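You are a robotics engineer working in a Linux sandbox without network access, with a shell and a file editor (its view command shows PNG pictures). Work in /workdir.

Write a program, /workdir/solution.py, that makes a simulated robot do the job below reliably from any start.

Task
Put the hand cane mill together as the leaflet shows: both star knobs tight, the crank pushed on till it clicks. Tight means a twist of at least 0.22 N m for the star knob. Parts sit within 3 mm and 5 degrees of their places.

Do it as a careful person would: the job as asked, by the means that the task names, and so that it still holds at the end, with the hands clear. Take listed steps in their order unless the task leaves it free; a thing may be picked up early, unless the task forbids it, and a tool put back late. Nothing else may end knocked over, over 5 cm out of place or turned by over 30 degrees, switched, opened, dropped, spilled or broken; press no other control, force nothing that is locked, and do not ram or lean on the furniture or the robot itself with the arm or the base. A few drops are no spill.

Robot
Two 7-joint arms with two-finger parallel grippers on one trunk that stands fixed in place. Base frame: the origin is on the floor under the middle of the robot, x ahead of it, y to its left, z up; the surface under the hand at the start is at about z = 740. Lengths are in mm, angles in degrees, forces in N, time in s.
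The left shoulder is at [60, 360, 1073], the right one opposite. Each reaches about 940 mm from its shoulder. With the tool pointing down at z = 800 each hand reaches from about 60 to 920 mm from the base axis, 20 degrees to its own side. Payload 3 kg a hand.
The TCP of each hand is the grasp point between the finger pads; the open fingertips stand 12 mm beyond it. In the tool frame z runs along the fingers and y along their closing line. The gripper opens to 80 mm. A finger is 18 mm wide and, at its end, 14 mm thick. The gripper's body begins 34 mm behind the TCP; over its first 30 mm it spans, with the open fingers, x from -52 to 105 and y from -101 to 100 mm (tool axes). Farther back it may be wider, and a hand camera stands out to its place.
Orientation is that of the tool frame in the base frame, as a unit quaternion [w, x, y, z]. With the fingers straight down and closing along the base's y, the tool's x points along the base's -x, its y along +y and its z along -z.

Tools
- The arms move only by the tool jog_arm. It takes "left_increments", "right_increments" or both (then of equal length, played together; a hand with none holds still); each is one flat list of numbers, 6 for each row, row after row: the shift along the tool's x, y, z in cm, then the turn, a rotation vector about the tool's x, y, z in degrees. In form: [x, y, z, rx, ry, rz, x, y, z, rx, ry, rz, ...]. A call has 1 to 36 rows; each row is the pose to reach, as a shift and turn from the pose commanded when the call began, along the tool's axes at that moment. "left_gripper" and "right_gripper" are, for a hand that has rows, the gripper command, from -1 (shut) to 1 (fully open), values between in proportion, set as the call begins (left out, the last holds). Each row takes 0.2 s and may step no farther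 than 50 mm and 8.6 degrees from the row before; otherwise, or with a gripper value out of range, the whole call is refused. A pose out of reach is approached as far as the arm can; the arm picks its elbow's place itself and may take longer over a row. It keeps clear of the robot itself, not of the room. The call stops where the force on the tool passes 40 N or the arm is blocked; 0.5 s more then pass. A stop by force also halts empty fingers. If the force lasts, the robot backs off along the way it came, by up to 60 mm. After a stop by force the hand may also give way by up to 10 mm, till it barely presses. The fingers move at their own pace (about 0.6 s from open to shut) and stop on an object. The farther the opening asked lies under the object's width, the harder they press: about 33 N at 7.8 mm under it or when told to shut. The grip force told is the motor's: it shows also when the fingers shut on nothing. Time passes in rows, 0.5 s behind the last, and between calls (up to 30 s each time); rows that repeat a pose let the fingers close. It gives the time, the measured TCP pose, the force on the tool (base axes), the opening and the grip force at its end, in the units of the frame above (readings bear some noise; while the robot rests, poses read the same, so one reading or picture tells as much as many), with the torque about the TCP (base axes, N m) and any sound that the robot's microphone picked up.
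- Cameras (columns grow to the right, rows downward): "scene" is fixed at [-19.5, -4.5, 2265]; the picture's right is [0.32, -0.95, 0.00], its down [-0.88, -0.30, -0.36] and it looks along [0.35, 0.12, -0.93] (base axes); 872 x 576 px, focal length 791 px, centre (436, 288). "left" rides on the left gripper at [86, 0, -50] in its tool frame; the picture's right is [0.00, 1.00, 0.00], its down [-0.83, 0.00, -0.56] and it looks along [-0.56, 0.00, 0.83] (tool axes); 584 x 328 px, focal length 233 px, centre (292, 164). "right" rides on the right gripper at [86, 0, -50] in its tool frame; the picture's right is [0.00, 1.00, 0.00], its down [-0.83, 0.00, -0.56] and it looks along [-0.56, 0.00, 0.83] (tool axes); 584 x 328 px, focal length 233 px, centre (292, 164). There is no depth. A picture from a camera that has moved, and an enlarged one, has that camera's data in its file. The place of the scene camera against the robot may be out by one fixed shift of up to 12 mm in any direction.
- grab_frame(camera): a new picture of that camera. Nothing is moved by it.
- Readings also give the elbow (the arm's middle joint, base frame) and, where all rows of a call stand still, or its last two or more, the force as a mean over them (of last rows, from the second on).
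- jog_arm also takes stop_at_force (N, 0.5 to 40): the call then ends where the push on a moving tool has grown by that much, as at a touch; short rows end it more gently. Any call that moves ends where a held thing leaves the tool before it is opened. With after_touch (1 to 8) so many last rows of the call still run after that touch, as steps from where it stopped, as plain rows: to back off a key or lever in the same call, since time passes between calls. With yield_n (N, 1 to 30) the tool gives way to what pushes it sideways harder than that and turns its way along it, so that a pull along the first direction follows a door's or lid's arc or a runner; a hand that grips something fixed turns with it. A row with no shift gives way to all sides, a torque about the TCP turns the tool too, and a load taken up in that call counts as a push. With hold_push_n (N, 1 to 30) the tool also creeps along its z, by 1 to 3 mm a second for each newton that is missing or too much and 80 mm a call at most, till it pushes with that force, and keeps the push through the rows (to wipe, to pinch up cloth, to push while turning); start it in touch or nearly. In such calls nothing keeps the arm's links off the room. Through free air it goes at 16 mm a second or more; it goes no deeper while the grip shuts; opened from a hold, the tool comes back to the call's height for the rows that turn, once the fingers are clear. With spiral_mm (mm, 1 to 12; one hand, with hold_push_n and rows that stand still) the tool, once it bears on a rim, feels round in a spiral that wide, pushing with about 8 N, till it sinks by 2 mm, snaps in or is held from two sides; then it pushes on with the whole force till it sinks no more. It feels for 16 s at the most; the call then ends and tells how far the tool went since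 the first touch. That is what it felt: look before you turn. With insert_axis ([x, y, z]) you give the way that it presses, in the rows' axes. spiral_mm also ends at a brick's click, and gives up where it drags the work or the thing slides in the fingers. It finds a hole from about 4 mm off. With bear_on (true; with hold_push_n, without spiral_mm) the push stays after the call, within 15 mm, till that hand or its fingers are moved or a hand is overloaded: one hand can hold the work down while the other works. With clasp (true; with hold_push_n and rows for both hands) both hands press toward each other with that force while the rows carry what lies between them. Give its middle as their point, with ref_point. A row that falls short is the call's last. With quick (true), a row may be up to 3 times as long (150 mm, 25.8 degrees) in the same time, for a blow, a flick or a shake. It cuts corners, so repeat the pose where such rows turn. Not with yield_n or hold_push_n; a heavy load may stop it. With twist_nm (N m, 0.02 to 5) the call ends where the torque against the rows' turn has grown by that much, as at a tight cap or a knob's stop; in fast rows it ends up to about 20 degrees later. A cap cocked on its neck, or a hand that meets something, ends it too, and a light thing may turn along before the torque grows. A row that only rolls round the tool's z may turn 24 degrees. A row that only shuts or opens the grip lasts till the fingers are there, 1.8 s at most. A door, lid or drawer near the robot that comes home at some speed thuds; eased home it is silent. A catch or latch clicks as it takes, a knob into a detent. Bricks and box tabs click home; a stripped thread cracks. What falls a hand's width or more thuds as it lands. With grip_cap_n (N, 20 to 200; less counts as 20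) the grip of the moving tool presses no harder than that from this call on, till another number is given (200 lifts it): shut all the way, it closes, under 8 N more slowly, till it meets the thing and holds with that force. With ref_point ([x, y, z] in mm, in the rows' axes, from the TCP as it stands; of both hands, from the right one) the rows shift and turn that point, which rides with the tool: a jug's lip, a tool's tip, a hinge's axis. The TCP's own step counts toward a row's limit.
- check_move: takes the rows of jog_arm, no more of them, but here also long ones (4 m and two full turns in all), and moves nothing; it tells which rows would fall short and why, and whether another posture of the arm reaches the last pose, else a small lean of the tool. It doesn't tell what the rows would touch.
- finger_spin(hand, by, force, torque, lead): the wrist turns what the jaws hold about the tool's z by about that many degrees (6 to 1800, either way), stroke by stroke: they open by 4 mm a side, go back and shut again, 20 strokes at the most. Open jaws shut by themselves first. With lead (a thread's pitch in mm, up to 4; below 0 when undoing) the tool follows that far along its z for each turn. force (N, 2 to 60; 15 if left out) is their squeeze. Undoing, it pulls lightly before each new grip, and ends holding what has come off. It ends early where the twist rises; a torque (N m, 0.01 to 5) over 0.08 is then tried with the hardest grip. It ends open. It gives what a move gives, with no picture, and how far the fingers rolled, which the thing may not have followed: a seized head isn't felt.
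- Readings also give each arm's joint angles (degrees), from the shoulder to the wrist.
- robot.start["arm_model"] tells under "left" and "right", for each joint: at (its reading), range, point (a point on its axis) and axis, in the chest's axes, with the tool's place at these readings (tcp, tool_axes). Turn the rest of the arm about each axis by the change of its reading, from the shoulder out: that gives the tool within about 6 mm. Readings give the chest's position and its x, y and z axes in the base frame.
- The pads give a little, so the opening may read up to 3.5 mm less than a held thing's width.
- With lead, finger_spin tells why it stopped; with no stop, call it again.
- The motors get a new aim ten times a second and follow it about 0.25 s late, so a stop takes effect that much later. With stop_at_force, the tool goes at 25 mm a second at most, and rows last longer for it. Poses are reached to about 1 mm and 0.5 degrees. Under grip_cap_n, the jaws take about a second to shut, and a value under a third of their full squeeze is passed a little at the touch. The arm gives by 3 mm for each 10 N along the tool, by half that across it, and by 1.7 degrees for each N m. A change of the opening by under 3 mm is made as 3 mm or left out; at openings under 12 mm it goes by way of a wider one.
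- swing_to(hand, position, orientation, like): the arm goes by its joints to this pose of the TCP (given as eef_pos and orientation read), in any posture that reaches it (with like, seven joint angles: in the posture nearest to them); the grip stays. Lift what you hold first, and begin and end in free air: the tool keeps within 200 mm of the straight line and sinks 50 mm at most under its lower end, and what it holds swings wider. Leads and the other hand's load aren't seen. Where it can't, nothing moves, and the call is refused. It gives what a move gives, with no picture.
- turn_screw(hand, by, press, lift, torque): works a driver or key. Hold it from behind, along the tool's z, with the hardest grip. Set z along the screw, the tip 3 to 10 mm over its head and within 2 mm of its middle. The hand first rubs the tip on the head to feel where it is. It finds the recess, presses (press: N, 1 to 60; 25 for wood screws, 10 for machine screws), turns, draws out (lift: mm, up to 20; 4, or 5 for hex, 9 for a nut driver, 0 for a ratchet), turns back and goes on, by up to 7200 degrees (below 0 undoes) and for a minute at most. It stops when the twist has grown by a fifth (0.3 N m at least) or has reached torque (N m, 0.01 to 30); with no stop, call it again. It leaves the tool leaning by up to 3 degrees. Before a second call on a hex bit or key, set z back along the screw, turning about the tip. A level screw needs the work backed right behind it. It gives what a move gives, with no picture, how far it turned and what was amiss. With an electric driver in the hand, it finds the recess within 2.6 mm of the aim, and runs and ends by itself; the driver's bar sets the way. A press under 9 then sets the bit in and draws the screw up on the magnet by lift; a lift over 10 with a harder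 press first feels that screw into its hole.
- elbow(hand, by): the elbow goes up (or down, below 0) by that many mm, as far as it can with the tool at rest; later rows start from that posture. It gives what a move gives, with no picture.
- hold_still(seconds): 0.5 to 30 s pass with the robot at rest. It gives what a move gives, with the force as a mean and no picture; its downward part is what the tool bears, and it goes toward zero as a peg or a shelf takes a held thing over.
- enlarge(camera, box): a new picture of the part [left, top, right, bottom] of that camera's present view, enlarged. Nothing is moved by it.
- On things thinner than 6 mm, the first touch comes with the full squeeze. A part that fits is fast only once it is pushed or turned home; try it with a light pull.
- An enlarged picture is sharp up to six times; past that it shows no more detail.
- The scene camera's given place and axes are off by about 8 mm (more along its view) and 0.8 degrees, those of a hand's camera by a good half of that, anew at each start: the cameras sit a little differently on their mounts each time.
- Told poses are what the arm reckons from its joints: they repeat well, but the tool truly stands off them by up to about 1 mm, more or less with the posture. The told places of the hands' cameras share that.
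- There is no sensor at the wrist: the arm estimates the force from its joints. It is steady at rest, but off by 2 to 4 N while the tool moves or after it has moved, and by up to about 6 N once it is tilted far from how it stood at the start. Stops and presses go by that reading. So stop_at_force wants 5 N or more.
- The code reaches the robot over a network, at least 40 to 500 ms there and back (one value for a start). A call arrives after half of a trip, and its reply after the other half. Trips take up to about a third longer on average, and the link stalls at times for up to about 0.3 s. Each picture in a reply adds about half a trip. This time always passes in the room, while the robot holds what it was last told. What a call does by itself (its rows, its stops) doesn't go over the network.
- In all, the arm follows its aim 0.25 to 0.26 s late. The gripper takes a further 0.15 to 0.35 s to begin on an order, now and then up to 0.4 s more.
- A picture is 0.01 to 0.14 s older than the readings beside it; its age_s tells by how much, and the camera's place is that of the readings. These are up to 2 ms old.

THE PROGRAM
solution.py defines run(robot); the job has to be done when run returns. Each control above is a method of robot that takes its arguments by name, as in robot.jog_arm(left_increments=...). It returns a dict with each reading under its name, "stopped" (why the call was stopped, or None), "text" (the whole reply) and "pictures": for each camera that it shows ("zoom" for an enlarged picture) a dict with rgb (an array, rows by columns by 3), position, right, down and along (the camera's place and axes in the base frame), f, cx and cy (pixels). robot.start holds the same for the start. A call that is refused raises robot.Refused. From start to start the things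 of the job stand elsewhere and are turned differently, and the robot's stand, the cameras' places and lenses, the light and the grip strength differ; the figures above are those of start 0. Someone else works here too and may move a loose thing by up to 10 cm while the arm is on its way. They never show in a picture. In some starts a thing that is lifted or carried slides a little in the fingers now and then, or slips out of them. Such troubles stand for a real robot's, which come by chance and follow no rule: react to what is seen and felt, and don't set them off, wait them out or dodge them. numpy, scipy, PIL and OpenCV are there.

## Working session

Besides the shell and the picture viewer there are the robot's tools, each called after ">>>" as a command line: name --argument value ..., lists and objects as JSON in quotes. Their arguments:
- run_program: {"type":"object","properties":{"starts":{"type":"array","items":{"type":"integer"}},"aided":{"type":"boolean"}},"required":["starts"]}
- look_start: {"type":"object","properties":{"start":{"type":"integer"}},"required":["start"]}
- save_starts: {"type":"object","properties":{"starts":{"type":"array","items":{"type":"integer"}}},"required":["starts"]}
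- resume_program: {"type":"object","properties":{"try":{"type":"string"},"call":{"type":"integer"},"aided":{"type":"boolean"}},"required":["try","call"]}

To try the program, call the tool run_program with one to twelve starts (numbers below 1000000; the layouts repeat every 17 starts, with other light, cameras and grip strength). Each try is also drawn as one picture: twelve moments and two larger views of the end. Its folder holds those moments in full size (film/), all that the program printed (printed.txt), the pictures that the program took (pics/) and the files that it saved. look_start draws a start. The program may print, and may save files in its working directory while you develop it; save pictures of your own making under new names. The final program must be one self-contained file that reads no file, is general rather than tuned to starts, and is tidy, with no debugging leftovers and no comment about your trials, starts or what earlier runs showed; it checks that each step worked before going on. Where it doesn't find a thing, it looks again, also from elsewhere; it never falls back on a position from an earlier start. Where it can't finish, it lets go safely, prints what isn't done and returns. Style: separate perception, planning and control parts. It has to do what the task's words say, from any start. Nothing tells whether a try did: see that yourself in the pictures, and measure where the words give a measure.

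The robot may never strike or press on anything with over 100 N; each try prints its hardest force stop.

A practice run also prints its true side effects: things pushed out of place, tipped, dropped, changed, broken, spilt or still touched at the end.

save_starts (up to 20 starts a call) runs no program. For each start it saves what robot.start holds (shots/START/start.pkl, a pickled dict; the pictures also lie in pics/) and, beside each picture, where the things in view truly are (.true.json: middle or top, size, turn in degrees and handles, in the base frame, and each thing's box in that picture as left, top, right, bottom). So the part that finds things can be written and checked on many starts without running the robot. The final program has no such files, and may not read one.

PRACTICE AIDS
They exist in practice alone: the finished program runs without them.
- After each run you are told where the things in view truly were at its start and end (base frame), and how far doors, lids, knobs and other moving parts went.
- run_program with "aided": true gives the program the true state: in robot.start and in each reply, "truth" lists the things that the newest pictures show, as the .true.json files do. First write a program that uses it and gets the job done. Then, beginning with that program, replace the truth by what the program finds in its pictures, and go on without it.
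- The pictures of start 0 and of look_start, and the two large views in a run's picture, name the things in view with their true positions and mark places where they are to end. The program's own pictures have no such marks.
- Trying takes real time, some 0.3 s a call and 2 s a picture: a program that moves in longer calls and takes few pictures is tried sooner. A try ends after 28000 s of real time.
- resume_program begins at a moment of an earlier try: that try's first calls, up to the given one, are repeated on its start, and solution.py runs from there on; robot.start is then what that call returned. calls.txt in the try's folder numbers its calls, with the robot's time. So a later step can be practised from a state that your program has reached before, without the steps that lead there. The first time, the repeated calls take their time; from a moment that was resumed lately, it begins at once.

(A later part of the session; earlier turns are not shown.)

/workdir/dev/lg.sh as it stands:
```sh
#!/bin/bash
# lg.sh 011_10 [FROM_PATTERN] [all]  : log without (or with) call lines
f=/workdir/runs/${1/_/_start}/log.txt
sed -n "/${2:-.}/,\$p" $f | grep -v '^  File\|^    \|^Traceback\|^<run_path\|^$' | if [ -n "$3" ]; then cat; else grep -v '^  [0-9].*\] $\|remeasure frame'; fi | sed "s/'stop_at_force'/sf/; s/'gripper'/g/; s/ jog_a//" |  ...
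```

```bash
cd /workdir; grep -n "force" runs/038_start33/log.txt | grep "##" | sed -E "s/ q \[[^]]*\]//" | cut -c1-260 | head -20; W=200 dev/lg.sh 038_33 "STEP 10" | head -120
```

```text
111:  161 305s l jog_a n8 {'stop_at_force': 8.0} [551.5 171.0 790.1] F [1 -0 1] M [0.17 0.01 0.04] w 5.4 ## {'stopped': "stopped in row 6 (left hand): TOUCH"}
371:  432 786s l jog_a n8 {'stop_at_force': 8.0} [554.4 110.3 896.3] F [0 -0 0] M [0.18 -0.02 0.04] w 20.0 ## {'stopped': "stopped in row 8 (left hand): TOUCH"}
450:  511 983s r finge n0 {'by': 1800, 'force': 15, 'torque': 0.45, 'lead': 1.25} [534.2 109.6 934.1] F [1 0 0] M [0.03 0.13 0.23] w 51.6 ## {'fingers rolled': 1050.0, 'strokes': 7}
451:  512 1050s r finge n0 {'by': 1800, 'force': 15, 'torque': 0.45, 'lead': 1.25} [533.6 110.2 931.3] F [-0 -1 -0] M [-0.04 -0.09 0.37] w 51.6 ## {'fingers rolled': 900.0, 'strokes': 6}
452:  513 1086s r finge n0 {'by': 1800, 'force': 15, 'torque': 0.45, 'lead': 1.25} [533.8 109.7 930.5] F [1 -0 0] M [0.05 0.00 0.19] w 51.8 ## {'stopped': 'the twist at the wrist rose to the torque asked for', 'fingers rolled': 234.0, 'strokes': 4}
475:  538 1128s l jog_a n6 {'stop_at_force': 8.0} [569.3 227.5 937.0] F [4 -2 -0] M [0.19 -0.29 0.15] w 32.4 ## {'stopped': "stopped in row 6 (left hand): TOUCH"}
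476:  539 1194s l finge n0 {'by': 1800, 'force': 15, 'torque': 0.45, 'lead': 1.25} [570.6 227.4 933.3] F [0 0 0] M [0.00 -0.27 -0.06] w 50.8 ## {'fingers rolled': 1080.0, 'strokes': 7}
477:  540 1261s l finge n0 {'by': 1800, 'force': 15, 'torque': 0.45, 'lead': 1.25} [570.8 227.0 930.6] F [0 -0 -1] M [0.10 -0.16 0.01] w 50.8 ## {'fingers rolled': 910.0, 'strokes': 6}
478:  541 1297s l finge n0 {'by': 1800, 'force': 15, 'torque': 0.45, 'lead': 1.25} [571.0 226.9 930.6] F [1 -0 0] M [0.16 -0.19 0.18] w 50.8 ## {'stopped': 'the twist at the wrist rose to the torque asked for', 'fingers rolled': 184.0, 'strokes': 4}
485:  550 1323s l finge n0 {'by': 1800, 'force': 15, 'torque': 0.25, 'lead': 1.25} [533.2 110.1 928.1] F [0 -1 0] M [0.31 -0.18 -0.17] w 51.6 ## {'stopped': 'the twist at the wrist rose to the torque asked for', 'fingers rolled': 2.0, 'strokes': 2}
492:  558 1347s l finge n0 {'by': 1800, 'force': 15, 'torque': 0.25, 'lead': 1.25} [570.8 226.9 929.0] F [1 -2 -1] M [0.22 -0.08 0.10] w 51.6 ## {'stopped': 'the twist at the wrist rose to the torque asked for', 'fingers rolled': 0.0, 'strokes': 2}
525:  596 1431s l jog_a n15 {'stop_at_force': 8.0} [797.2 386.0 785.6] F [1 -1 0] M [0.10 -0.08 0.07] w 79.9 ## {'stopped': "stopped in row 11 (left hand): TOUCH"}
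540:  615 1471s l jog_a n15 {'stop_at_force': 8.0} [802.6 325.9 795.7] F [1 -0 -1] M [0.14 -0.19 0.06] w 79.9 ## {'stopped': "stopped in row 9 (left hand): TOUCH"}
558:  636 1515s l jog_a n14 {'stop_at_force': 8.0} [802.2 325.9 792.6] F [1 -0 -1] M [0.08 -0.18 0.18] w 79.9 ## {'stopped': "stopped in row 9 (left hand): TOUCH"}
573:  655 1556s l jog_a n14 {'stop_at_force': 8.0} [796.0 385.5 765.9] F [1 -0 -0] M [0.05 -0.05 0.15] w 79.9 ## {'stopped': 'stopped in row 14 (left hand): the force on the tool passed its limit at 40 N (the readings are from after the stop)', 'stops so far':
588:  674 1596s l jog_a n15 {'stop_at_force': 8.0} [803.0 326.5 778.6] F [0 1 -1] M [0.26 -0.08 -0.01] w 79.9 ## {'stopped': "stopped in row 13 (left hand): TOUCH", 'stops so far': '1, the hardest at 40 N'}
603:  693 1638s l jog_a n15 {'stop_at_force': 8.0} [796.6 386.1 765.5] F [0 -1 0] M [0.22 -0.17 -0.01] w 79.9 ## {'stopped': "stopped in row 15 (left hand): TOUCH", 'stops so far': '1, the hardest at 40 N'}
618:  712 1680s l jog_a n15 {'stop_at_force': 8.0} [802.9 326.1 774.7] F [0 0 -0] M [0.02 -0.05 -0.12] w 79.9 ## {'stopped': "stopped in row 14 (left hand): TOUCH", 'stops so far': '1, the hardest at 40 N'}
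633:  731 1722s l jog_a n15 {'stop_at_force': 8.0} [802.8 325.5 783.8] F [1 1 0] M [0.08 -0.09 0.20] w 79.9 ## {'stopped': "stopped in row 11 (left hand): TOUCH", 'stops so far': '1, the hardest at 40 N'}
651:  752 1765s l jog_a n15 {'stop_at_force': 8.0} [796.5 386.8 758.8] F [1 -1 -0] M [0.15 -0.05 0.02] w 79.9 ## {'stops so far': '1, the hardest at 40 N'}
==== STEP 10 gear cover call 561 t 1349.9
identify gear c [701 681 819] True gear c 0.41 [703 683 811] up [-0.00 -0.00 1.00] truth-est [0.6 0.6 -0.5] tilt 0 <76>
PLAN gear cover left seat from [703 683] to [547 262 750] cost 2+0 w 72 lean 0
inspect gear c  0.70 [-0.6 0.2 -0.0 0.0 -0.0 -0.2] truth-est [1.0 1.0 -0.5] tilt 0 <77>
  577 1389s l n29  [694.2 588.1 1109.5] F [1 1 -0] M [0.04 0.00 0.04] w 32.1 q [-12 22 -10 83 4 75 16] ## {'stopped': 'stopped in row 10 (left hand): the held thing left the tool', 'heard': 'thud'}
!! SETBACK the left hand did not arrive: stopped in row 10 (left hand): the held thing left the tool; the commanded pose is now the measured one
!! SETBACK the gear cover slipped out of the fingers
refresh scene new gear cover [797 391 756] 0.75 up [-1.0 0.0 -0.0] truth-est [-1.5 -2.1 0.3] tilt 90
identify gear c [796 398 762] True gear c 0.55 [795 389 755] up [-1.00 -0.02 -0.00] truth-est [0.0 -0.3 1.4] tilt 90 <78>
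PLAN gear cover left MOVE from [787 460] to [420 600 740] cost 30+10 w 72 lean 30
inspect gear c  0.49 [-0.0 0.6 0.7 0.6 0.0 0.0] truth-est [0.1 0.3 1.4] tilt 90 <79>
  596 1431s l n15 {sf: 8.0} [797.2 386.0 785.6] F [1 -1 0] M [0.10 -0.08 0.07] w 79.9 q [6 61 -2 67 -32 62 -62] ## {'stopped': "stopped in row 11 (left hand): TOUCH"}
!! SETBACK the gear cover was not where the fingers reached for it
refresh scene new gear cover [796 391 756] 0.75 up [-1.0 0.0 0.0] truth-est [-1.4 -2.0 0.3] tilt 90
identify gear c [795 398 762] True gear c 0.56 [795 389 755] up [-1.00 -0.02 0.00] truth-est [0.1 -0.2 1.4] tilt 90 <80>
PLAN gear cover left MOVE from [787 460] to [420 600 740] cost 30+10 w 72 lean 30
inspect gear c  0.53 [-0.0 0.6 -0.4 0.3 0.0 -0.0] truth-est [-0.2 -0.6 1.4] tilt 90 <81>
  615 1471s l n15 {sf: 8.0} [802.6 325.9 795.7] F [1 -0 -1] M [0.14 -0.19 0.06] w 79.9 q [10 63 -1 60 -30 69 -61] ## {'stopped': "stopped in row 9 (left hand): TOUCH"}
!! SETBACK the gear cover was not where the fingers reached for it
  618 swing_to REFUSED it found no way there; nothing moved
!! SETBACK the left arm refused a move: it found no way there; nothing moved
refresh scene new gear cover [796 391 756] 0.75 up [-1.0 0.0 0.0] truth-est [-1.4 -2.0 0.3] tilt 90
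identify gear c [795 398 762] True gear c 0.57 [795 389 755] up [-1.00 -0.02 -0.00] truth-est [0.0 -0.2 1.4] tilt 90 <82>
PLAN gear cover left MOVE from [787 460] to [420 600 740] cost 31+9 w 72 lean 36
inspect gear c  0.59 [0.0 -0.1 -0.5 0.1 0.0 0.0] truth-est [0.2 -0.7 1.4] tilt 90 <83>
  636 1515s l n14 {sf: 8.0} [802.2 325.9 792.6] F [1 -0 -1] M [0.08 -0.18 0.18] w 79.9 q [7 66 6 56 -42 75 -56] ## {'stopped': "stopped in row 9 (left hand): TOUCH"}
!! SETBACK the gear cover was not where the fingers reached for it
refresh scene new gear cover [796 391 756] 0.75 up [-1.0 0.0 0.0] truth-est [-1.4 -2.0 0.3] tilt 90
identify gear c [795 398 762] True gear c 0.54 [795 389 754] up [-1.00 -0.02 0.00] truth-est [0.1 -0.3 1.5] tilt 90 <84>
PLAN gear cover left MOVE from [787 460] to [416 607 742] cost 29+12 w 72 lean 24
inspect gear c  0.55 [-0.0 0.7 0.5 0.4 0.0 -0.0] truth-est [-0.1 0.2 1.5] tilt 90 <85>
  655 1556s l n14 {sf: 8.0} [796.0 385.5 765.9] F [1 -0 -0] M [0.05 -0.05 0.15] w 79.9 q [3 61 -0 69 -28 58 -65] ## {'stopped': 'stopped in row 14 (left hand): the force on the tool passed its limit a
  656 1556s l n1 {g: 1.0} [795.8 385.5 765.7] F [0 -0 0] M [0.06 -0.18 0.09] w 79.9 q [3 61 -0 68 -28 58 -65] ## {'stops so far': '1, the hardest at 40 N'}
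!! SETBACK the gear cover was not where the fingers reached for it
  657 1561s l n18  [619.5 379.5 1080.1] F [2 0 0] M [0.09 0.02 0.00] w 79.9 q [-11 2 9 115 -0 64 -86] ## {'stops so far': '1, the hardest at 40 N'}
  658 1564s l swing n0  [99.3 689.8 1132.7] F [1 -0 -1] M [0.24 0.01 -0.07] w 79.9 q [-81 -41 -2 147 -1 74 -22] ## {'stops so far': '1, the hardest at 40 N'}
refresh scene new gear cover [796 391 756] 0.75 up [-1.0 0.0 0.0] truth-est [-1.4 -2.0 0.3] tilt 90
  661 1571s l swing n0  [619.2 355.0 1080.0] F [1 -0 -0] M [0.23 -0.11 -0.05] w 79.9 q [-5 2 6 115 -0 63 58] ## {'stops so far': '1, the hardest at 40 N'}
  662 1574s l n11 {g: 1.0} [771.8 351.2 925.5] F [0 -1 -0] M [0.17 -0.05 -0.14] w 79.9 q [1 37 -0 86 0 56 57] ## {'stops so far': '1, the hardest at 40 N'}
  665 1579s l n16 {g: 1.0} [757.6 416.6 925.4] F [0 1 -1] M [-0.05 -0.16 -0.07] w 79.9 q [-16 36 14 90 -10 56 -32] ## {'stops so far': '1, the hardest at 40 N'}
  668 1583s l n16 {g: 1.0} [822.0 429.1 926.0] F [-1 -0 -1] M [0.25 -0.34 0.06] w 79.9 q [-21 52 26 64 -22 68 -119] ## {'stops so far': '1, the hardest at 40 N'}
identify gear c [795 398 762] True gear c 0.56 [795 389 755] up [-1.00 -0.02 -0.00] truth-est [-0.0 -0.2 1.4] tilt 90 <86>
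PLAN gear cover left MOVE from [787 460] to [413 612 742] cost 29+12 w 72 lean 24
  672 1592s l n11 {g: 1.0} [802.5 325.4 823.9] F [1 1 0] M [-0.15 0.10 -0.01] w 79.9 q [7 58 1 65 -26 66 -64] ## {'stops so far': '1, the hardest at 40 N'}
inspect gear c  0.58 [-0.0 0.7 -0.3 0.4 0.0 0.0] truth-est [-0.2 -0.5 1.4] tilt 90 <87>
  674 1596s l n15 {sf: 8.0} [803.0 326.5 778.6] F [0 1 -1] M [0.26 -0.08 -0.01] w 79.9 q [7 62 1 64 -27 63 -62] ## {'stopped': "stopped in row 13 (left hand): TOUCH", 'stops so far': '1, the hardest a
  675 1598s l n1 {g: 1.0} [802.1 325.7 779.3] F [1 0 0] M [0.14 -0.04 0.14] w 79.9 q [7 63 1 63 -27 64 -63] ## {'stops so far': '1, the hardest at 40 N'}
!! SETBACK the gear cover was not where the fingers reached for it
  676 1602s l n16  [619.6 333.5 1079.7] F [1 0 -0] M [0.02 -0.05 0.00] w 79.9 q [-7 2 10 115 -0 63 -81] ## {'stops so far': '1, the hardest at 40 N'}
  677 1605s l swing n0  [99.7 689.8 1133.0] F [1 0 -0] M [0.14 -0.14 -0.01] w 79.9 q [-81 -42 -2 147 -1 74 -22] ## {'stops so far': '1, the hardest at 40 N'}
refresh scene new gear cover [796 391 756] 0.75 up [-1.0 0.0 0.0] truth-est [-1.4 -2.0 0.3] tilt 90
  680 1612s l swing n0  [620.2 353.7 1080.1] F [1 -0 -1] M [0.24 -0.16 -0.10] w 79.9 q [-5 2 6 115 -0 63 58] ## {'stops so far': '1, the hardest at 40 N'}
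  681 1614s l n11 {g: 1.0} [771.2 351.5 926.1] F [-0 0 -1] M [0.00 -0.34 -0.09] w 79.9 q [1 37 -0 86 0 57 57] ## {'stops so far': '1, the hardest at 40 N'}
  684 1619s l n16 {g: 1.0} [758.2 416.1 925.2] F [1 -0 -0] M [-0.02 -0.05 -0.09] w 79.9 q [-16 36 14 90 -10 56 -32] ## {'stops so far': '1, the hardest at 40 N'}
  687 1624s l n16 {g: 1.0} [822.4 430.0 925.6] F [1 -1 -0] M [0.21 -0.10 0.04] w 79.9 q [-21 53 26 64 -22 68 -119] ## {'stops so far': '1, the hardest at 40 N'}
identify gear c [795 398 762] True gear c 0.55 [795 389 754] up [-1.00 -0.02 0.00] truth-est [-0.0 -0.3 1.5] tilt 90 <88>
PLAN gear cover left MOVE from [787 460] to [420 600 740] cost 32+10 w 72 lean 30
  691 1634s l n18 {g: 1.0} [795.9 387.0 824.5] F [1 1 0] M [0.02 0.02 0.07] w 79.9 q [5 56 -1 69 -32 65 -64] ## {'stops so far': '1, the hardest at 40 N'}
inspect gear c  0.56 [-0.0 0.5 0.3 0.3 0.0 -0.0] truth-est [-0.1 0.1 1.5] tilt 90 <89>
  693 1638s l n15 {sf: 8.0} [796.6 386.1 765.5] F [0 -1 0] M [0.22 -0.17 -0.01] w 79.9 q [5 63 -2 66 -32 61 -62] ## {'stopped': "stopped in row 15 (left hand): TOUCH", 'stops so far': '1, the hardest 
  694 1639s l n1 {g: 1.0} [796.5 385.4 765.9] F [-2 -2 1] M [0.13 -0.40 -0.11] w 79.9 q [5 63 -2 66 -32 62 -62] ## {'stops so far': '1, the hardest at 40 N'}
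!! SETBACK the gear cover was not where the fingers reached for it
  695 1644s l n18  [621.2 379.4 1081.0] F [0 -0 1] M [0.08 -0.15 -0.11] w 79.9 q [-10 2 8 114 -0 64 -86] ## {'stops so far': '1, the hardest at 40 N'}
  696 1647s l swing n0  [99.7 689.7 1133.2] F [1 -0 0] M [0.10 -0.13 0.06] w 79.9 q [-82 -42 -1 147 -1 74 -22] ## {'stops so far': '1, the hardest at 40 N'}
refresh scene new gear cover [796 391 756] 0.75 up [-1.0 0.0 0.0] truth-est [-1.4 -2.0 0.3] tilt 90
  699 1653s l swing n0  [620.5 353.5 1080.0] F [0 0 0] M [0.16 -0.26 0.06] w 79.9 q [-5 2 6 115 -0 63 58] ## {'stops so far': '1, the hardest at 40 N'}
  700 1656s l n10 {g: 1.0} [771.0 352.7 925.9] F [1 -1 -0] M [0.09 -0.21 -0.20] w 79.9 q [1 37 -0 86 0 57 57] ## {'stops so far': '1, the hardest at 40 N'}
  703 1661s l n16 {g: 1.0} [757.9 416.1 925.5] F [1 0 1] M [-0.03 -0.21 -0.08] w 79.9 q [-16 36 14 89 -9 56 -32] ## {'stops so far': '1, the hardest at 40 N'}
  706 1666s l n17 {g: 1.0} [821.7 430.0 926.1] F [0 -1 -1] M [0.21 -0.30 -0.08] w 79.9 q [-21 52 26 65 -22 67 -119] ## {'stops so far': '1, the hardest at 40 N'}
identify gear c [795 398 762] True gear c 0.54 [795 389 754] up [-1.00 -0.02 -0.00] truth-est [0.1 -0.3 1.7] tilt 90 <90>
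PLAN gear cover left MOVE from [787 460] to [420 600 740] cost 32+10 w 72 lean 30
  710 1676s l n18 {g: 1.0} [802.4 324.8 823.1] F [1 -0 -1] M [0.12 -0.09 -0.09] w 79.9 q [10 60 -1 62 -30 70 -62] ## {'stops so far': '1, the hardest at 40 N'}
inspect gear c  0.53 [-0.0 1.0 -0.2 0.4 0.0 0.0] truth-est [-0.4 -0.6 1.7] tilt 90 <91>
  712 1680s l n15 {sf: 8.0} [802.9 326.1 774.7] F [0 0 -0] M [0.02 -0.05 -0.12] w 79.9 q [10 65 -1 60 -31 66 -60] ## {'stopped': "stopped in row 14 (left hand): TOUCH", 'stops so far': '1, the hardest
  713 1681s l n1 {g: 1.0} [801.9 325.9 774.8] F [1 0 -0] M [-0.01 -0.07 -0.04] w 79.9 q [10 65 -1 60 -30 67 -60] ## {'stops so far': '1, the hardest at 40 N'}
!! SETBACK the gear cover was not where the fingers reached for it
  714 1685s l n17  [619.1 333.5 1079.1] F [1 0 -1] M [0.02 0.04 0.03] w 79.9 q [-6 2 9 115 -1 63 -81] ## {'stops so far': '1, the hardest at 40 N'}
  715 1688s l swing n0  [99.8 689.6 1132.9] F [1 0 0] M [0.07 -0.22 -0.08] w 79.9 q [-81 -42 -1 147 -1 74 -22] ## {'stops so far': '1, the hardest at 40 N'}
refresh scene new gear cover [796 391 756] 0.75 up [-1.0 0.0 0.0] truth-est [-1.4 -2.0 0.3] tilt 90
  718 1695s l swing n0  [620.2 354.0 1080.1] F [-1 0 -0] M [0.27 -0.30 0.02] w 79.9 q [-6 2 7 115 -0 63 58] ## {'stops so far': '1, the hardest at 40 N'}
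  719 1698s l n11 {g: 1.0} [771.4 352.9 925.7] F [1 0 -0] M [0.04 -0.21 0.08] w 79.9 q [1 37 -1 86 1 57 57] ## {'stops so far': '1, the hardest at 40 N'}
  722 1702s l n16 {g: 1.0} [757.9 416.3 925.6] F [2 0 1] M [0.23 0.14 -0.08] w 79.9 q [-15 36 13 90 -10 56 -32] ## {'stops so far': '1, the hardest at 40 N'}
  725 1707s l n16 {g: 1.0} [821.3 430.2 925.4] F [1 1 -0] M [0.00 -0.14 0.00] w 79.9 q [-21 52 26 65 -22 68 -119] ## {'stops so far': '1, the hardest at 40 N'}
identify gear c [795 398 762] True gear c 0.56 [795 389 755] up [-1.00 -0.02 -0.00] truth-est [0.1 -0.2 1.5] tilt 90 <92>
PLAN gear cover left MOVE from [787 460] to [420 600 740] cost 32+8 w 72 lean 42
  729 1718s l n20 {g: 1.0} [803.5 324.1 823.3] F [1 -0 -0] M [0.21 0.01 0.12] w 79.9 q [13 67 -1 52 -39 80 -58] ## {'stops so far': '1, the hardest at 40 N'}
inspect gear c  0.53 [-0.0 0.4 -0.2 0.3 0.0 0.0] truth-est [0.0 -0.4 1.5] tilt 90 <93>
  731 1722s l n15 {sf: 8.0} [802.8 325.5 783.8] F [1 1 0] M [0.08 -0.09 0.20] w 79.9 q [13 71 -2 50 -39 78 -58] ## {'stopped': "stopped in row 11 (left hand): TOUCH", 'stops so far': '1, the hardest a
  732 1722s l n1 {g: 1.0} [802.7 325.4 783.7] F [1 0 0] M [0.09 -0.09 0.20] w 79.9 q [13 71 -2 49 -39 79 -58] ## {'stops so far': '1, the hardest at 40 N'}
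!! SETBACK the gear cover was not where the fingers reached for it
  733 1727s l n18  [618.8 333.5 1080.0] F [0 0 0] M [0.10 -0.01 0.08] w 79.9 q [-6 2 9 115 -0 63 -81] ## {'stops so far': '1, the hardest at 40 N'}
  734 1730s l swing n0  [99.5 689.6 1133.2] F [0 -0 0] M [0.07 -0.21 -0.07] w 79.9 q [-81 -42 -1 147 -1 74 -22] ## {'stops so far': '1, the hardest at 40 N'}
refresh scene new gear cover [796 391 756] 0.74 up [-1.0 0.0 0.0] truth-est [-1.4 -2.1 0.3] tilt 90
  737 swing_to REFUSED it found no way there; nothing moved
!! SETBACK the left arm refused a move: it found no way there; nothing moved
  738 1736s l n10  [396.2 653.9 1106.9] F [-0 -1 -0] M [0.14 -0.12 -0.06] w 79.9 q [-68 -21 24 134 9 66 10] ## {'stops so far': '1, the hardest at 40 N'}
  739 1739s l swing n0  [620.2 353.9 1079.8] F [0 1 1] M [0.03 0.04 -0.01] w 79.9 q [-8 2 9 115 -0 63 58] ## {'stops so far': '1, the hardest at 40 N'}
  740 1742s l n10 {g: 1.0} [771.8 352.8 926.8] F [0 -0 0] M [0.10 0.05 0.09] w 79.9 q [-5 38 7 86 -5 57 60] ## {'stops so far': '1, the hardest at 40 N'}
  743 1746s l n17 {g: 1.0} [758.4 416.7 925.5] F [0 0 0] M [0.32 -0.20 0.02] w 79.9 q [-22 37 22 89 -16 56 -29] ## {'stops so far': '1, the hardest at 40 N'}
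  746 1751s l n16 {g: 1.0} [822.0 429.7 926.0] F [0 -0 -0] M [-0.07 -0.22 -0.19] w 79.9 q [-25 54 33 64 -28 69 -116] ## {'stops so far': '1, the hardest at 40 N'}
identify gear c [795 398 762] True gear c 0.55 [795 389 754] up [-1.00 -0.02 -0.00] truth-est [-0.0 -0.2 1.8] tilt 90 <94>
PLAN gear cover left MOVE from [787 460] to [412 613 743] cost 28+14 w 72 lean 18
  750 1760s l n12 {g: 1.0} [795.5 387.8 823.3] F [0 -0 -1] M [0.17 0.06 0.04] w 79.9 q [6 54 -6 74 -15 57 -73] ## {'stops so far': '1, the hardest at 40 N'}
inspect gear c  0.54 [-0.0 0.5 -0.1 0.4 0.0 0.0] truth-est [-0.1 -0.3 1.8] tilt 90 <95>
  752 1765s l n15 {sf: 8.0} [796.5 386.8 758.8] F [1 -1 -0] M [0.15 -0.05 0.02] w 79.9 q [6 61 -6 70 -16 53 -72] ## {'stops so far': '1, the hardest at 40 N'}
  753 1767s l n1 {'grip_cap_n': 200, g: -1.0} [796.5 386.8 758.7] F [0 0 -0] M [0.09 -0.14 0.05] w 72.1 q [6 61 -6 70 -16 54 -72] ## {'stops so far': '1, the hardest at 40 N'}
  754 1768s l n5  [795.9 386.9 823.5] F [0 0 -2] M [0.19 -0.13 -0.04] w 72.1 q [6 54 -6 73 -16 58 -74] ## {'stops so far': '1, the hardest at 40 N'}
  755 1774s l n26  [416.8 603.9 859.9] F [-1 -0 -1] M [0.21 -0.19 0.02] w 72.1 q [-36 22 -18 133 61 78 -158] ## {'stops so far': '1, the hardest at 40 N'}
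held gear c 0.61 [0.5 0.2 -2.2 -0.0 -0.1 -0.5] truth-est [0.1 -0.2 -0.0] tilt 12 <96>
  757 1779s l n16 {sf: 8.0} [419.1 601.7 816.1] F [-0 0 0] M [0.15 -0.15 0.19] w 72.1 q [-36 28 -16 131 64 76 -162] ## {'stops so far': '1, the hardest at 40 N'}
  758 1780s l n1 {g: 1.0} [419.3 601.6 815.0] F [0 0 1] M [0.06 -0.15 0.12] w 79.9 q [-36 28 -16 131 64 76 -162] ## {'stops so far': '1, the hardest at 40 N'}
  759 1781s l n4  [419.1 601.9 881.5] F [1 1 -1] M [0.01 -0.12 -0.10] w 79.9 q [-36 18 -18 134 59 78 -155] ## {'stops so far': '1, the hardest at 40 N'}
refresh scene gone gear cover [420 600 813] 0.55 up [-0.2 0.0 1.0] truth-est [-7.7 12.5 -2.2] tilt 0
  762 1787s l n19  [417.6 602.5 1080.1] F [0 -1 0] M [0.29 -0.08 -0.05] w 79.9 q [-35 -21 1 139 1 61 -95] ## {'stops so far': '1, the hardest at 40 N'}
  763 1790s l swing n0  [99.5 689.8 1133.6] F [1 -0 -1] M [0.22 -0.07 0.00] w 79.9 q [-81 -42 -2 147 -1 74 -22] ## {'stops so far': '1, the hardest at 40 N'}
refresh scene new gear cover [411 616 812] 0.58 up [0.0 -0.0 1.0] truth-est [1.3 -2.9 -0.5] tilt 0
  766 1796s l swing n0  [412.0 606.3 1079.9] F [-0 0 1] M [0.22 -0.25 -0.07] w 79.9 q [-35 -21 0 139 -0 62 62] ## {'stops so far': '1, the hardest at 40 N'}
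  767 1798s l n9 {g: 1.0} [412.5 605.5 921.8] F [1 -0 0] M [0.21 -0.19 -0.10] w 79.9 q [-34 -5 -1 150 1 35 61] ## {'stops so far': '1, the hardest at 40 N'}
  769 1804s l n24 {g: 1.0} [414.4 620.7 921.8] F [-0 0 -1] M [0.05 -0.21 -0.08] w 79.9 q [-25 -4 -11 148 -1 35 -104] ## {'stops so far': '1, the hardest at 40 N'}
  770 1806s l n8 {g: 1.0} [414.8 625.5 921.0] F [0 0 -1] M [0.10 -0.06 -0.12] w 79.9 q [-24 -3 -13 148 -2 36 -149] ## {'stops so far': '1, the hardest at 40 N'}
```

```bash
cd /workdir; sed -n '/STEP 0/,/STEP 2/p' runs/038_start32/log.txt | sed -E "s/ q \[[^]]*\]//; s/'stop_at_force'/sf/; s/ M \[[^]]*\]//; s/, 'insert_axis': \[[^]]*\]//" | cut -c1-250
```

```text
==== STEP 0 juice pan call 56 t 58.1
PLAN juice pan right seat from [461 275] to [623 155 750] cost 2+0 w 2.5 lean 0
  58 85s r swing n0  [385.8 96.0 1080.4] F [0 -1 1] w 16.1 
  59 89s r jog_a n13 {'gripper': -0.6} [476.2 222.4 830.5] F [1 -0 1] w 16.1 
inspect juice   0.56 [-3.3 0.6 -0.0 0.0 0.0 0.1] truth-est [-1.1 -0.3 0.3] tilt 0 <4>
  61 93s r jog_a n15 {sf: 8.0} [480.5 223.8 766.1] F [0 0 2] w 16.1 
  62 94s r jog_a n1 {'grip_cap_n': 200, 'gripper': -1.0} [480.6 223.8 766.3] F [1 0 2] w 2.4 
  63 96s r jog_a n5  [480.1 223.4 831.3] F [1 0 0] w 2.4 
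  64 101s r jog_a n22  [569.9 159.0 967.2] F [1 0 2] w 2.4 
held juice  0.51 [-0.4 0.3 -0.1 -0.8 -0.2 -0.6] truth-est [-0.4 0.7 -0.0] tilt 0 <5>
remeasure frame True [0.1 0.1 0.0 -0.0 0.0 0.0]
  66 102s r jog_a n2 {sf: 8.0} [569.7 159.0 967.6] F [1 1 1] w 2.4 
  67 110s r jog_a n36 {sf: 8.0} [569.4 158.0 790.1] F [-0 -1 1] w 2.4 
held juice  0.53 [0.1 0.1 0.1 -0.0 -0.1 -0.1] truth-est [-0.0 1.1 0.4] tilt 0 <6>
remeasure frame True [0.8 0.1 0.0 0.0 0.0 -0.0]
  69 112s r jog_a n2 {sf: 8.0} [569.7 158.7 789.7] F [-1 -1 1] w 2.4 
  70 112s r jog_a n1 {sf: 8.0} [571.1 158.7 789.2] F [-2 -1 0] w 2.4 
  71 113s r jog_a n1 {sf: 8.0} [571.1 159.2 789.7] F [-1 -1 -0] w 2.4 
  72 115s r jog_a n6 {sf: 8.0} [571.4 159.8 776.9] F [-1 -0 4] w 2.4 
  73 116s r jog_a n1 {'gripper': -0.68} [571.3 159.2 775.4] F [0 0 2] w 12.5 
  74 120s r jog_a n14  [569.0 160.3 966.3] F [0 1 0] w 12.5 
confirm juice  True 0.53 vis 0.84 [1.4 -1.9 0.0 0.0 -0.1 -0.5] truth-est [-0.1 0.1 4.5] tilt 4 <7>
==== STEP 1 pulp sieve call 76 t 119.8
PLAN pulp sieve left seat from [476 528] to [625 156 762] cost 2+0 w 4.8 lean 0
  78 124s r jog_a n10  [451.2 39.7 1079.5] F [0 -0 2] w 12.5 
  79 129s r swing n0  [99.9 -690.0 1132.4] F [1 0 1] w 12.5 
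  80 131s l swing n0  [475.1 526.6 1079.9] F [-1 -0 2] w 16.1 
  81 134s l jog_a n12 {'gripper': -0.53} [474.8 526.1 822.6] F [-2 -0 1] w 18.9 
inspect pulp s  0.56 [-0.4 -3.4 -0.0 0.0 0.0 -0.0] truth-est [-0.4 -0.3 -0.3] tilt 0 <8>
  84 139s l jog_a n15 {sf: 8.0} [477.9 524.7 757.2] F [-1 -0 1] w 18.9 
  85 140s l jog_a n1 {'grip_cap_n': 200, 'gripper': -1.0} [477.9 524.7 757.3] F [-0 -0 1] w 5.3 
  86 142s l jog_a n5  [477.1 525.3 821.6] F [-1 1 1] w 5.3 
  87 148s l jog_a n28  [625.4 157.0 970.1] F [-1 -0 1] w 5.3 
held pulp s 0.66 [0.0 0.1 0.2 -0.1 -0.0 -0.0] truth-est [-0.4 0.4 -0.1] tilt 0 <9>
remeasure juice  True [0.0 -0.7 0.1 0.0 0.0 0.0]
  89 150s l jog_a n2 {sf: 8.0} [626.2 158.1 968.7] F [-2 -1 2] w 5.3 
  90 150s l jog_a n1 {sf: 8.0} [626.1 156.4 968.8] F [-1 -1 1] w 5.3 
  91 151s l jog_a n1 {sf: 8.0} [625.2 157.3 968.5] F [-1 -1 -0] w 5.3 
  92 152s l jog_a n1 {sf: 8.0} [626.2 158.1 968.1] F [-1 -1 -1] w 5.3 
  93 153s l jog_a n1 {sf: 8.0} [626.2 158.0 968.2] F [-1 -2 -1] w 5.3 
  94 161s l jog_a n35 {sf: 8.0} [625.5 157.9 797.6] F [-0 1 1] w 5.3 
held pulp s 0.60 [0.0 0.2 -0.0 0.0 -0.1 0.0] truth-est [-0.4 -0.0 0.2] tilt 0 <10>
remeasure juice  False [0.0 0.0 0.0 0.0 -0.0 -0.0]
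  96 162s l jog_a n2 {sf: 8.0} [625.4 157.9 797.5] F [-0 1 1] w 5.3 
  97 163s l jog_a n1 {sf: 8.0} [624.4 157.2 797.4] F [0 1 1] w 5.3 
  98 164s l jog_a n1 {sf: 8.0} [625.4 158.0 797.0] F [-0 1 2] w 5.3 
  99 165s l jog_a n1 {sf: 8.0} [625.3 156.7 796.9] F [-0 2 1] w 5.3 
  100 166s l jog_a n1 {sf: 8.0} [624.7 157.6 796.9] F [-1 0 1] w 5.3 
  101 168s l jog_a n8 {sf: 8.0} [625.2 157.8 785.0] F [-1 0 4] w 5.3 ## {'stopped': "stopped in row 8 (left hand): TOUCH"}
  102 185s l jog_a n3 {'hold_push_n': 8.0, 'spiral_mm': 3} [625.0 157.3 781.9] F [2 3 8] w 5.5 ## {'the left tool went since the first touch': [-0.7, 0.1, -2.7]}
  103 186s l jog_a n2 {sf: 8.0} [624.8 157.5 782.7] F [0 3 4] w 5.5 ## {'stopped': "stopped in row 2 (left hand): TOUCH"}
  104 198s l jog_a n3 {'hold_push_n': 8.0, 'spiral_mm': 5} [622.3 161.5 778.1] F [-0 0 3] w 5.3 ## {'stopped': 'stopped in row 3 (left hand): it sank and bears again, or is held from two sides', 'the left tool went since the first touch': [-1.8, 4.0,
  105 199s l jog_a n1 {sf: 8.0} [622.3 161.5 778.2] F [-1 -0 3] w 5.3 
  106 200s l jog_a n1 {'gripper': -0.68} [622.3 161.5 778.2] F [-1 -0 2] w 13.2 
  107 204s l jog_a n14  [619.3 157.2 966.3] F [-0 1 2] w 13.2 
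confirm pulp s True 0.36 vis 0.80 [-2.3 -1.6 0.0 -0.0 0.0 -0.5] truth-est [-4.5 6.5 -0.1] tilt 0 <11>
==== STEP 2 low bearing block call 109 t 203.7
```

```bash
cd /workdir; cat dev/dv.py; dev/py dev/dv.py 2 0.8 038_33:79 038_33:81 038_32:6 038_32:7 038_32:11; cat src/10_shapes.py
```

```text
import sys,glob,cv2,numpy as np
sys.path.insert(0,'/workdir/dev')
from mont import mont
# dv.py cols scale RUN:ids ...   ids like 3 5-7 (suffix a/b = first/last view only)
cols=int(sys.argv[1]); sc=float(sys.argv[2]); ims=[]
for a in sys.argv[3:]:
    if ':' in a: run,a=a.split(':'); run=run.replace('_','_start')
    sel=a[-1] if a[-1] in 'ab' else ''; a=a.rstrip('ab')
    for i in range(int(a.split('-')[0]),int(a.split('-')[-1])+1):
        im=cv2.imread(f'/workdir/runs/{run}/dbg/{i:03d}.jpg'); w=584 if im.shape[0]==328 else 872
        parts=[im[:,k:k+w] for k in range(0,im.shape[1],w)]
        ims+=parts[:1] if sel=='a' else parts[-1:] if sel=='b' else parts
mont('/workdir/view/a.jpg',ims,cols,sc)


# The mill's axes: the origin is on the table midway between the uprights, y runs
# along the rollers towards the gears and z is up.
SIDES = (-1, 1)
UPRIGHT = 58.5
STUD = 21.35
POCKET = 93.8
PLATE = 10.0
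PAN_LEDGE = 12.0
POST_TOP = 155.0
STUD_TOP = 179.5
LONG_SHAFT = 100.0
PITCH = 1.25


def frame_shape():
    pieces = [loft([(70.2, (-80.1, 117.6), 0), (70.2, (-80.1, 117.6), 6.1), (66.3, (-76.2, 113.7), PLATE)], "green")]
    for side in SIDES:
        thick = side * UPRIGHT + np.array([-7.8, 7.8])
        pieces.append(loft([(44.5, thick, PLATE), (28.8, thick, 51.8)], "green"))
        for post in SIDES:
            wide, narrow = (post * np.array([inner, 28.8]) for inner in (13.9, 15.5))
            top, tip = (STUD_TOP, 3.0) if post == side else (164.4, 2.5)
            pieces += [loft([(wide, thick, 51.8), (wide, thick, 150.9), (narrow, thick, POST_TOP)], "green"),
                       lathe([(3.8, POST_TOP), (3.8, top - 2), (tip, top)], at=(post * STUD, side * UPRIGHT), sides=16),
                       lathe([(5.2, PLATE), (5.2, 12)], at=(post * 58.5, 17.2 + side * 83.7), sides=12)]
        pieces += [box((side * 57.05, side * 61.4), 29.9, (PLATE, 15), "green"),
                   box((side * 37.3, side * 41.2), (72.1, 115.5), (PLATE, 16.3), "green"),
                   box(41.2, (POCKET + side * 17.15, POCKET + side * 21.7), (PLATE, 16.3), "green")]
    return Shape(pieces, 2.5)


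def pan_shape():
    outer = np.array([(43.3, 50.4), (41.9, 53.6), (38.7, 55), (-38.7, 55), (-41.9, 53.6), (-43.3, 50.4)])
    outer = np.vstack([outer, -outer])
    rings = [(outer, 0), (outer, 22), (outer * [0.97, 0.976], 23.5), (outer * [0.936, 0.95], 22), (outer * [0.936, 0.95], 0)]
    walls = [Piece([(*ring[k - j], z) for ring, z in rings for j in (0, 1)]) for k in range(len(outer))]
    ledges = [box(40, (side * 46, side * 52.5), (2, PAN_LEDGE)) for side in SIDES]
    return Shape([box(41, 53, (0, 2)), *walls, *ledges], 2.5)


def block_shape(height, top_groove, bottom_groove, pin=False):
    angles = np.linspace(0, np.pi, 7)
    across, deep = 6.5 * np.cos(angles), 6.5 * np.sin(angles)
    pieces = [Piece([(12.5 * end, across[j], z) for end in SIDES for j in (k, k + 1)
                     for z in (deep[j] * bottom_groove, height - deep[j] * top_groove)], "brass") for k in range(6)]
    for side in SIDES:
        pieces.append(box(12.5, (side * 6.5, side * 13), (0, height), "brass"))
        pieces += [box((end * 8.75, end * 12.5), (side * 13, side * 19), (0, height), "brass") for end in SIDES]
    if pin:
        pieces.append(lathe([(4, height), (4, 28), (2.7, 30)], "brass", sides=16))
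    return Shape(pieces, 1.2)


def roller_shape(shaft):
    pieces = [rod(21.8, -44, 44), rod(5.8, 44, 80.2), rod(25.5, 80.2, 93.5, "black"),
              lathe([(5.8, -44), (5.8, 2 - shaft), (4.8, -shaft)])]
    return Shape([piece.moved(turn(x=-90)) for piece in pieces], 2.0)


def bridge_shape():
    hole_rims = [rod(4.7, 9, 10.15, at=(i * UPRIGHT, j * STUD)) for i in SIDES for j in SIDES]
    return Shape([box(69, 29, (0, 10), "green"), *hole_rims], 2.0)


def knob_shape():
    outline = [(0, 0), (12.5, 7.2), (16.4, 3.7), (18, 1.4)]
    levels = [(0.88, 13), (1, 16.6), (1, 24.6), (0.86, 28)]
    lobe = Piece([(x * size, y * size * side, z) for x, y in outline for side in SIDES for size, z in levels], "black")
    return Shape([rod(9.1, 0, 13, "black"), *[lobe.moved(turn(z=30 + 60 * k)) for k in range(6)]], 1.2)


def cover_shape():
    walls = [box(15.7, (side * 33.8, side * 35.65), (0, 143), "yellow") for side in SIDES]
    return Shape([box((-15.7, -13.9), 35.65, (0, 143), "yellow"), box(15.7, 35.65, (141, 143), "yellow"), *walls], 2.5)


def crank_shape():
    pieces = [rod(12, 0, 24), rod(7.5, -0.15, 1), box((0, 98), 7, (16.6, 23.4)),
              lathe([(8.3, 24), (11.4, 32.6), (11.4, 88.4), (8.8, 94.5)], "wood", at=(88.7, 0))]
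    return Shape([piece.moved(turn(x=90)) for piece in pieces])


def rack_shape():
    cheeks = [box(62, (side * 52.4, side * 64.1), (4, 37.5), "wood") for side in SIDES]
    return Shape([box(68, 69.7, (0, 4), "wood"), *cheeks], 3.0)


@dataclass(frozen=True, eq=False)
class Kind:
    """A sort of thing. It looks the same after a turn of one period about its upright and, if reversible,
    upside down. It is laid out at a level over the table; on the table it can lie in any of its tilts.
    A match found by searching has to beat the score that chance can give its outline."""
    name: str
    shape: Shape
    tint: str
    count: int = 1
    period: float = 180.0
    reversible: bool = False
    level: float = 0.0
    tilts: tuple = (turn(),)
    chance: float = 0.3

    @cached_property
    def patch(self):
        """The middle and the radius of the part that has the tint."""
        places, _, tints = self.shape.skin
        places = places[tints == (self.tint or "")]
        return places.mean(0), 1.2 * np.sqrt(places.var(0).sum())

    @cached_property
    def rests(self):
        """Its poses on a level at height zero, from the right way up to upside down."""
        return [self.shape.grounded(tilt) for tilt in self.tilts]

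    @cached_property
    def lies(self):
        """Its poses at any level, beginning with the one in which it is laid out."""
        return [shift(z=self.level)] * (self.level > 0) + self.rests

    def twins(self, pose):
        """The poses in which it is just the same as in this one."""
        ways_up = [pose] + [pose @ self.shape.grounded(DOWN)] * self.reversible
        return [way_up @ turn(z=angle) for way_up in ways_up for angle in np.arange(0, 360, max(self.period, 15))]

    def span(self, pose):
        """The turn about the vertical after which it looks the same, in this pose."""
        return self.period if abs(pose[2, 2]) > 0.99 else 360


ROUND = 1.0
ON_ITS_SIDES = (turn(), turn(y=90), turn(x=90))
FRAME = Kind("frame", frame_shape(), "green", period=360, chance=0.22)
PAN = Kind("juice pan", pan_shape(), None, tilts=(turn(), DOWN), chance=0.35)
SIEVE = Kind("pulp sieve", Shape([box(38.2, 50.2, (0, 2.8)), box(17, 2.4, (2.8, 20.7))], 2.0), None,
             tilts=(turn(), turn(x=159.5)), chance=0.35)
LOW_BLOCK = Kind("low bearing block", block_shape(17.8, True, False), "brass", 2, tilts=(*ON_ITS_SIDES, DOWN), chance=0.4)
TALL_BLOCK = replace(LOW_BLOCK, name="tall bearing block", shape=block_shape(49, True, True), reversible=True, tilts=ON_ITS_SIDES)
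PINNED_BLOCK = replace(LOW_BLOCK, name="pinned bearing block", shape=block_shape(17.8, False, True, pin=True),
                       tilts=(*ON_ITS_SIDES, turn(y=130), turn(x=143)))
SHORT_ROLLER = Kind("short roller", roller_shape(74), "black", period=360, level=35.8, tilts=(turn(x=1.7),), chance=0.22)
LONG_ROLLER = replace(SHORT_ROLLER, name="long roller", shape=roller_shape(LONG_SHAFT))
BUFFER = Kind("rubber buffer", Shape([lathe([(9.6, 0), (11, 2), (11, 14), (9.6, 16)], "red")], 1.0), "red", 2, ROUND,
              reversible=True, tilts=(turn(), turn(y=90)))
BRIDGE = Kind("bridge plate", bridge_shape(), "green", reversible=True, level=14)
KNOB = Kind("star knob", knob_shape(), "black", 2, 60, tilts=(turn(), turn(y=64), turn(y=90), DOWN))
COVER = Kind("gear cover", cover_shape(), "yellow", period=360, tilts=(*ON_ITS_SIDES, turn(y=-90), turn(x=-90), DOWN),
             chance=0.25)
CRANK = Kind("crank", crank_shape(), "wood", period=360, tilts=(turn(-2.2, 1.4), turn(-2.2, -1.4) @ DOWN))
RACK = Kind("roller rack", rack_shape(), "wood", chance=0.22)
LEAFLET = Kind("leaflet", Shape([box((0, 297), 210, (-2, 0)).moved(turn(y=-60))], 5.0), None, period=360)
STAND = Kind("bridge stand", Shape([box(46, 29, (0, 14), "wood")], 3.0), "wood")


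@dataclass(eq=False)
class Thing:
    """A thing of some kind. Its score tells how well it matched the pictures, and its evidence also how much
    of them it explained. A doubtful thing has to be looked at from several sides before it is taken."""
    kind: Kind
    pose: np.ndarray
    score: float = 0.0
    evidence: float = 0.0
    loose: bool = True
    doubtful: bool = False

    @property
    def convinces(self):
        return self.score > self.kind.chance

    @property
    def solid(self):
        return self.kind.shape, self.pose

    @property
    def middle(self):
        return apply(self.pose, self.kind.shape.middle)

    @property
    def spot(self):
        return apply(self.pose, self.kind.patch[0])


@lru_cache(maxsize=200)
def fingers_shape(opening):
    """The fingers in the tool's axes."""
    pieces = []
    for side in SIDES:
        def span(inner, outer):
            return side * (opening / 2 + np.array([inner, outer]))
        pieces += [loft([(8.8, layer, -5.2), (8.8, layer, 9.5), (6.5, layer, 12)]) for layer in (span(0, 9.5), span(9.5, 14.5))]
        pieces += [loft([(9, span(7.9, 15.5), -5.2), (10.5, span(18, 26), -23)]), box(10.5, span(12, 26), (-34, -23))]
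    return Shape(pieces, 1.0)


HAND_BODY = Shape([loft([(20, 100, -34), (29, 100, -60), (29, 100, -107)]), box((73, 106), 12, (-83, -50)),
                   loft([((20, 40), 5, -98), ((20, 30), 5, -90), ((74, 84), 5, -70)]), box((-52, -29), 16, (-80, -45)),
                   lathe([(44.5, -107), (44.5, -260)], sides=12), box(30, (-88, 100), (-146, -107))])


@lru_cache(maxsize=None)
def hand_shape(opening):
    return Shape(fingers_shape(opening).pieces + HAND_BODY.pieces, 3.0)
```

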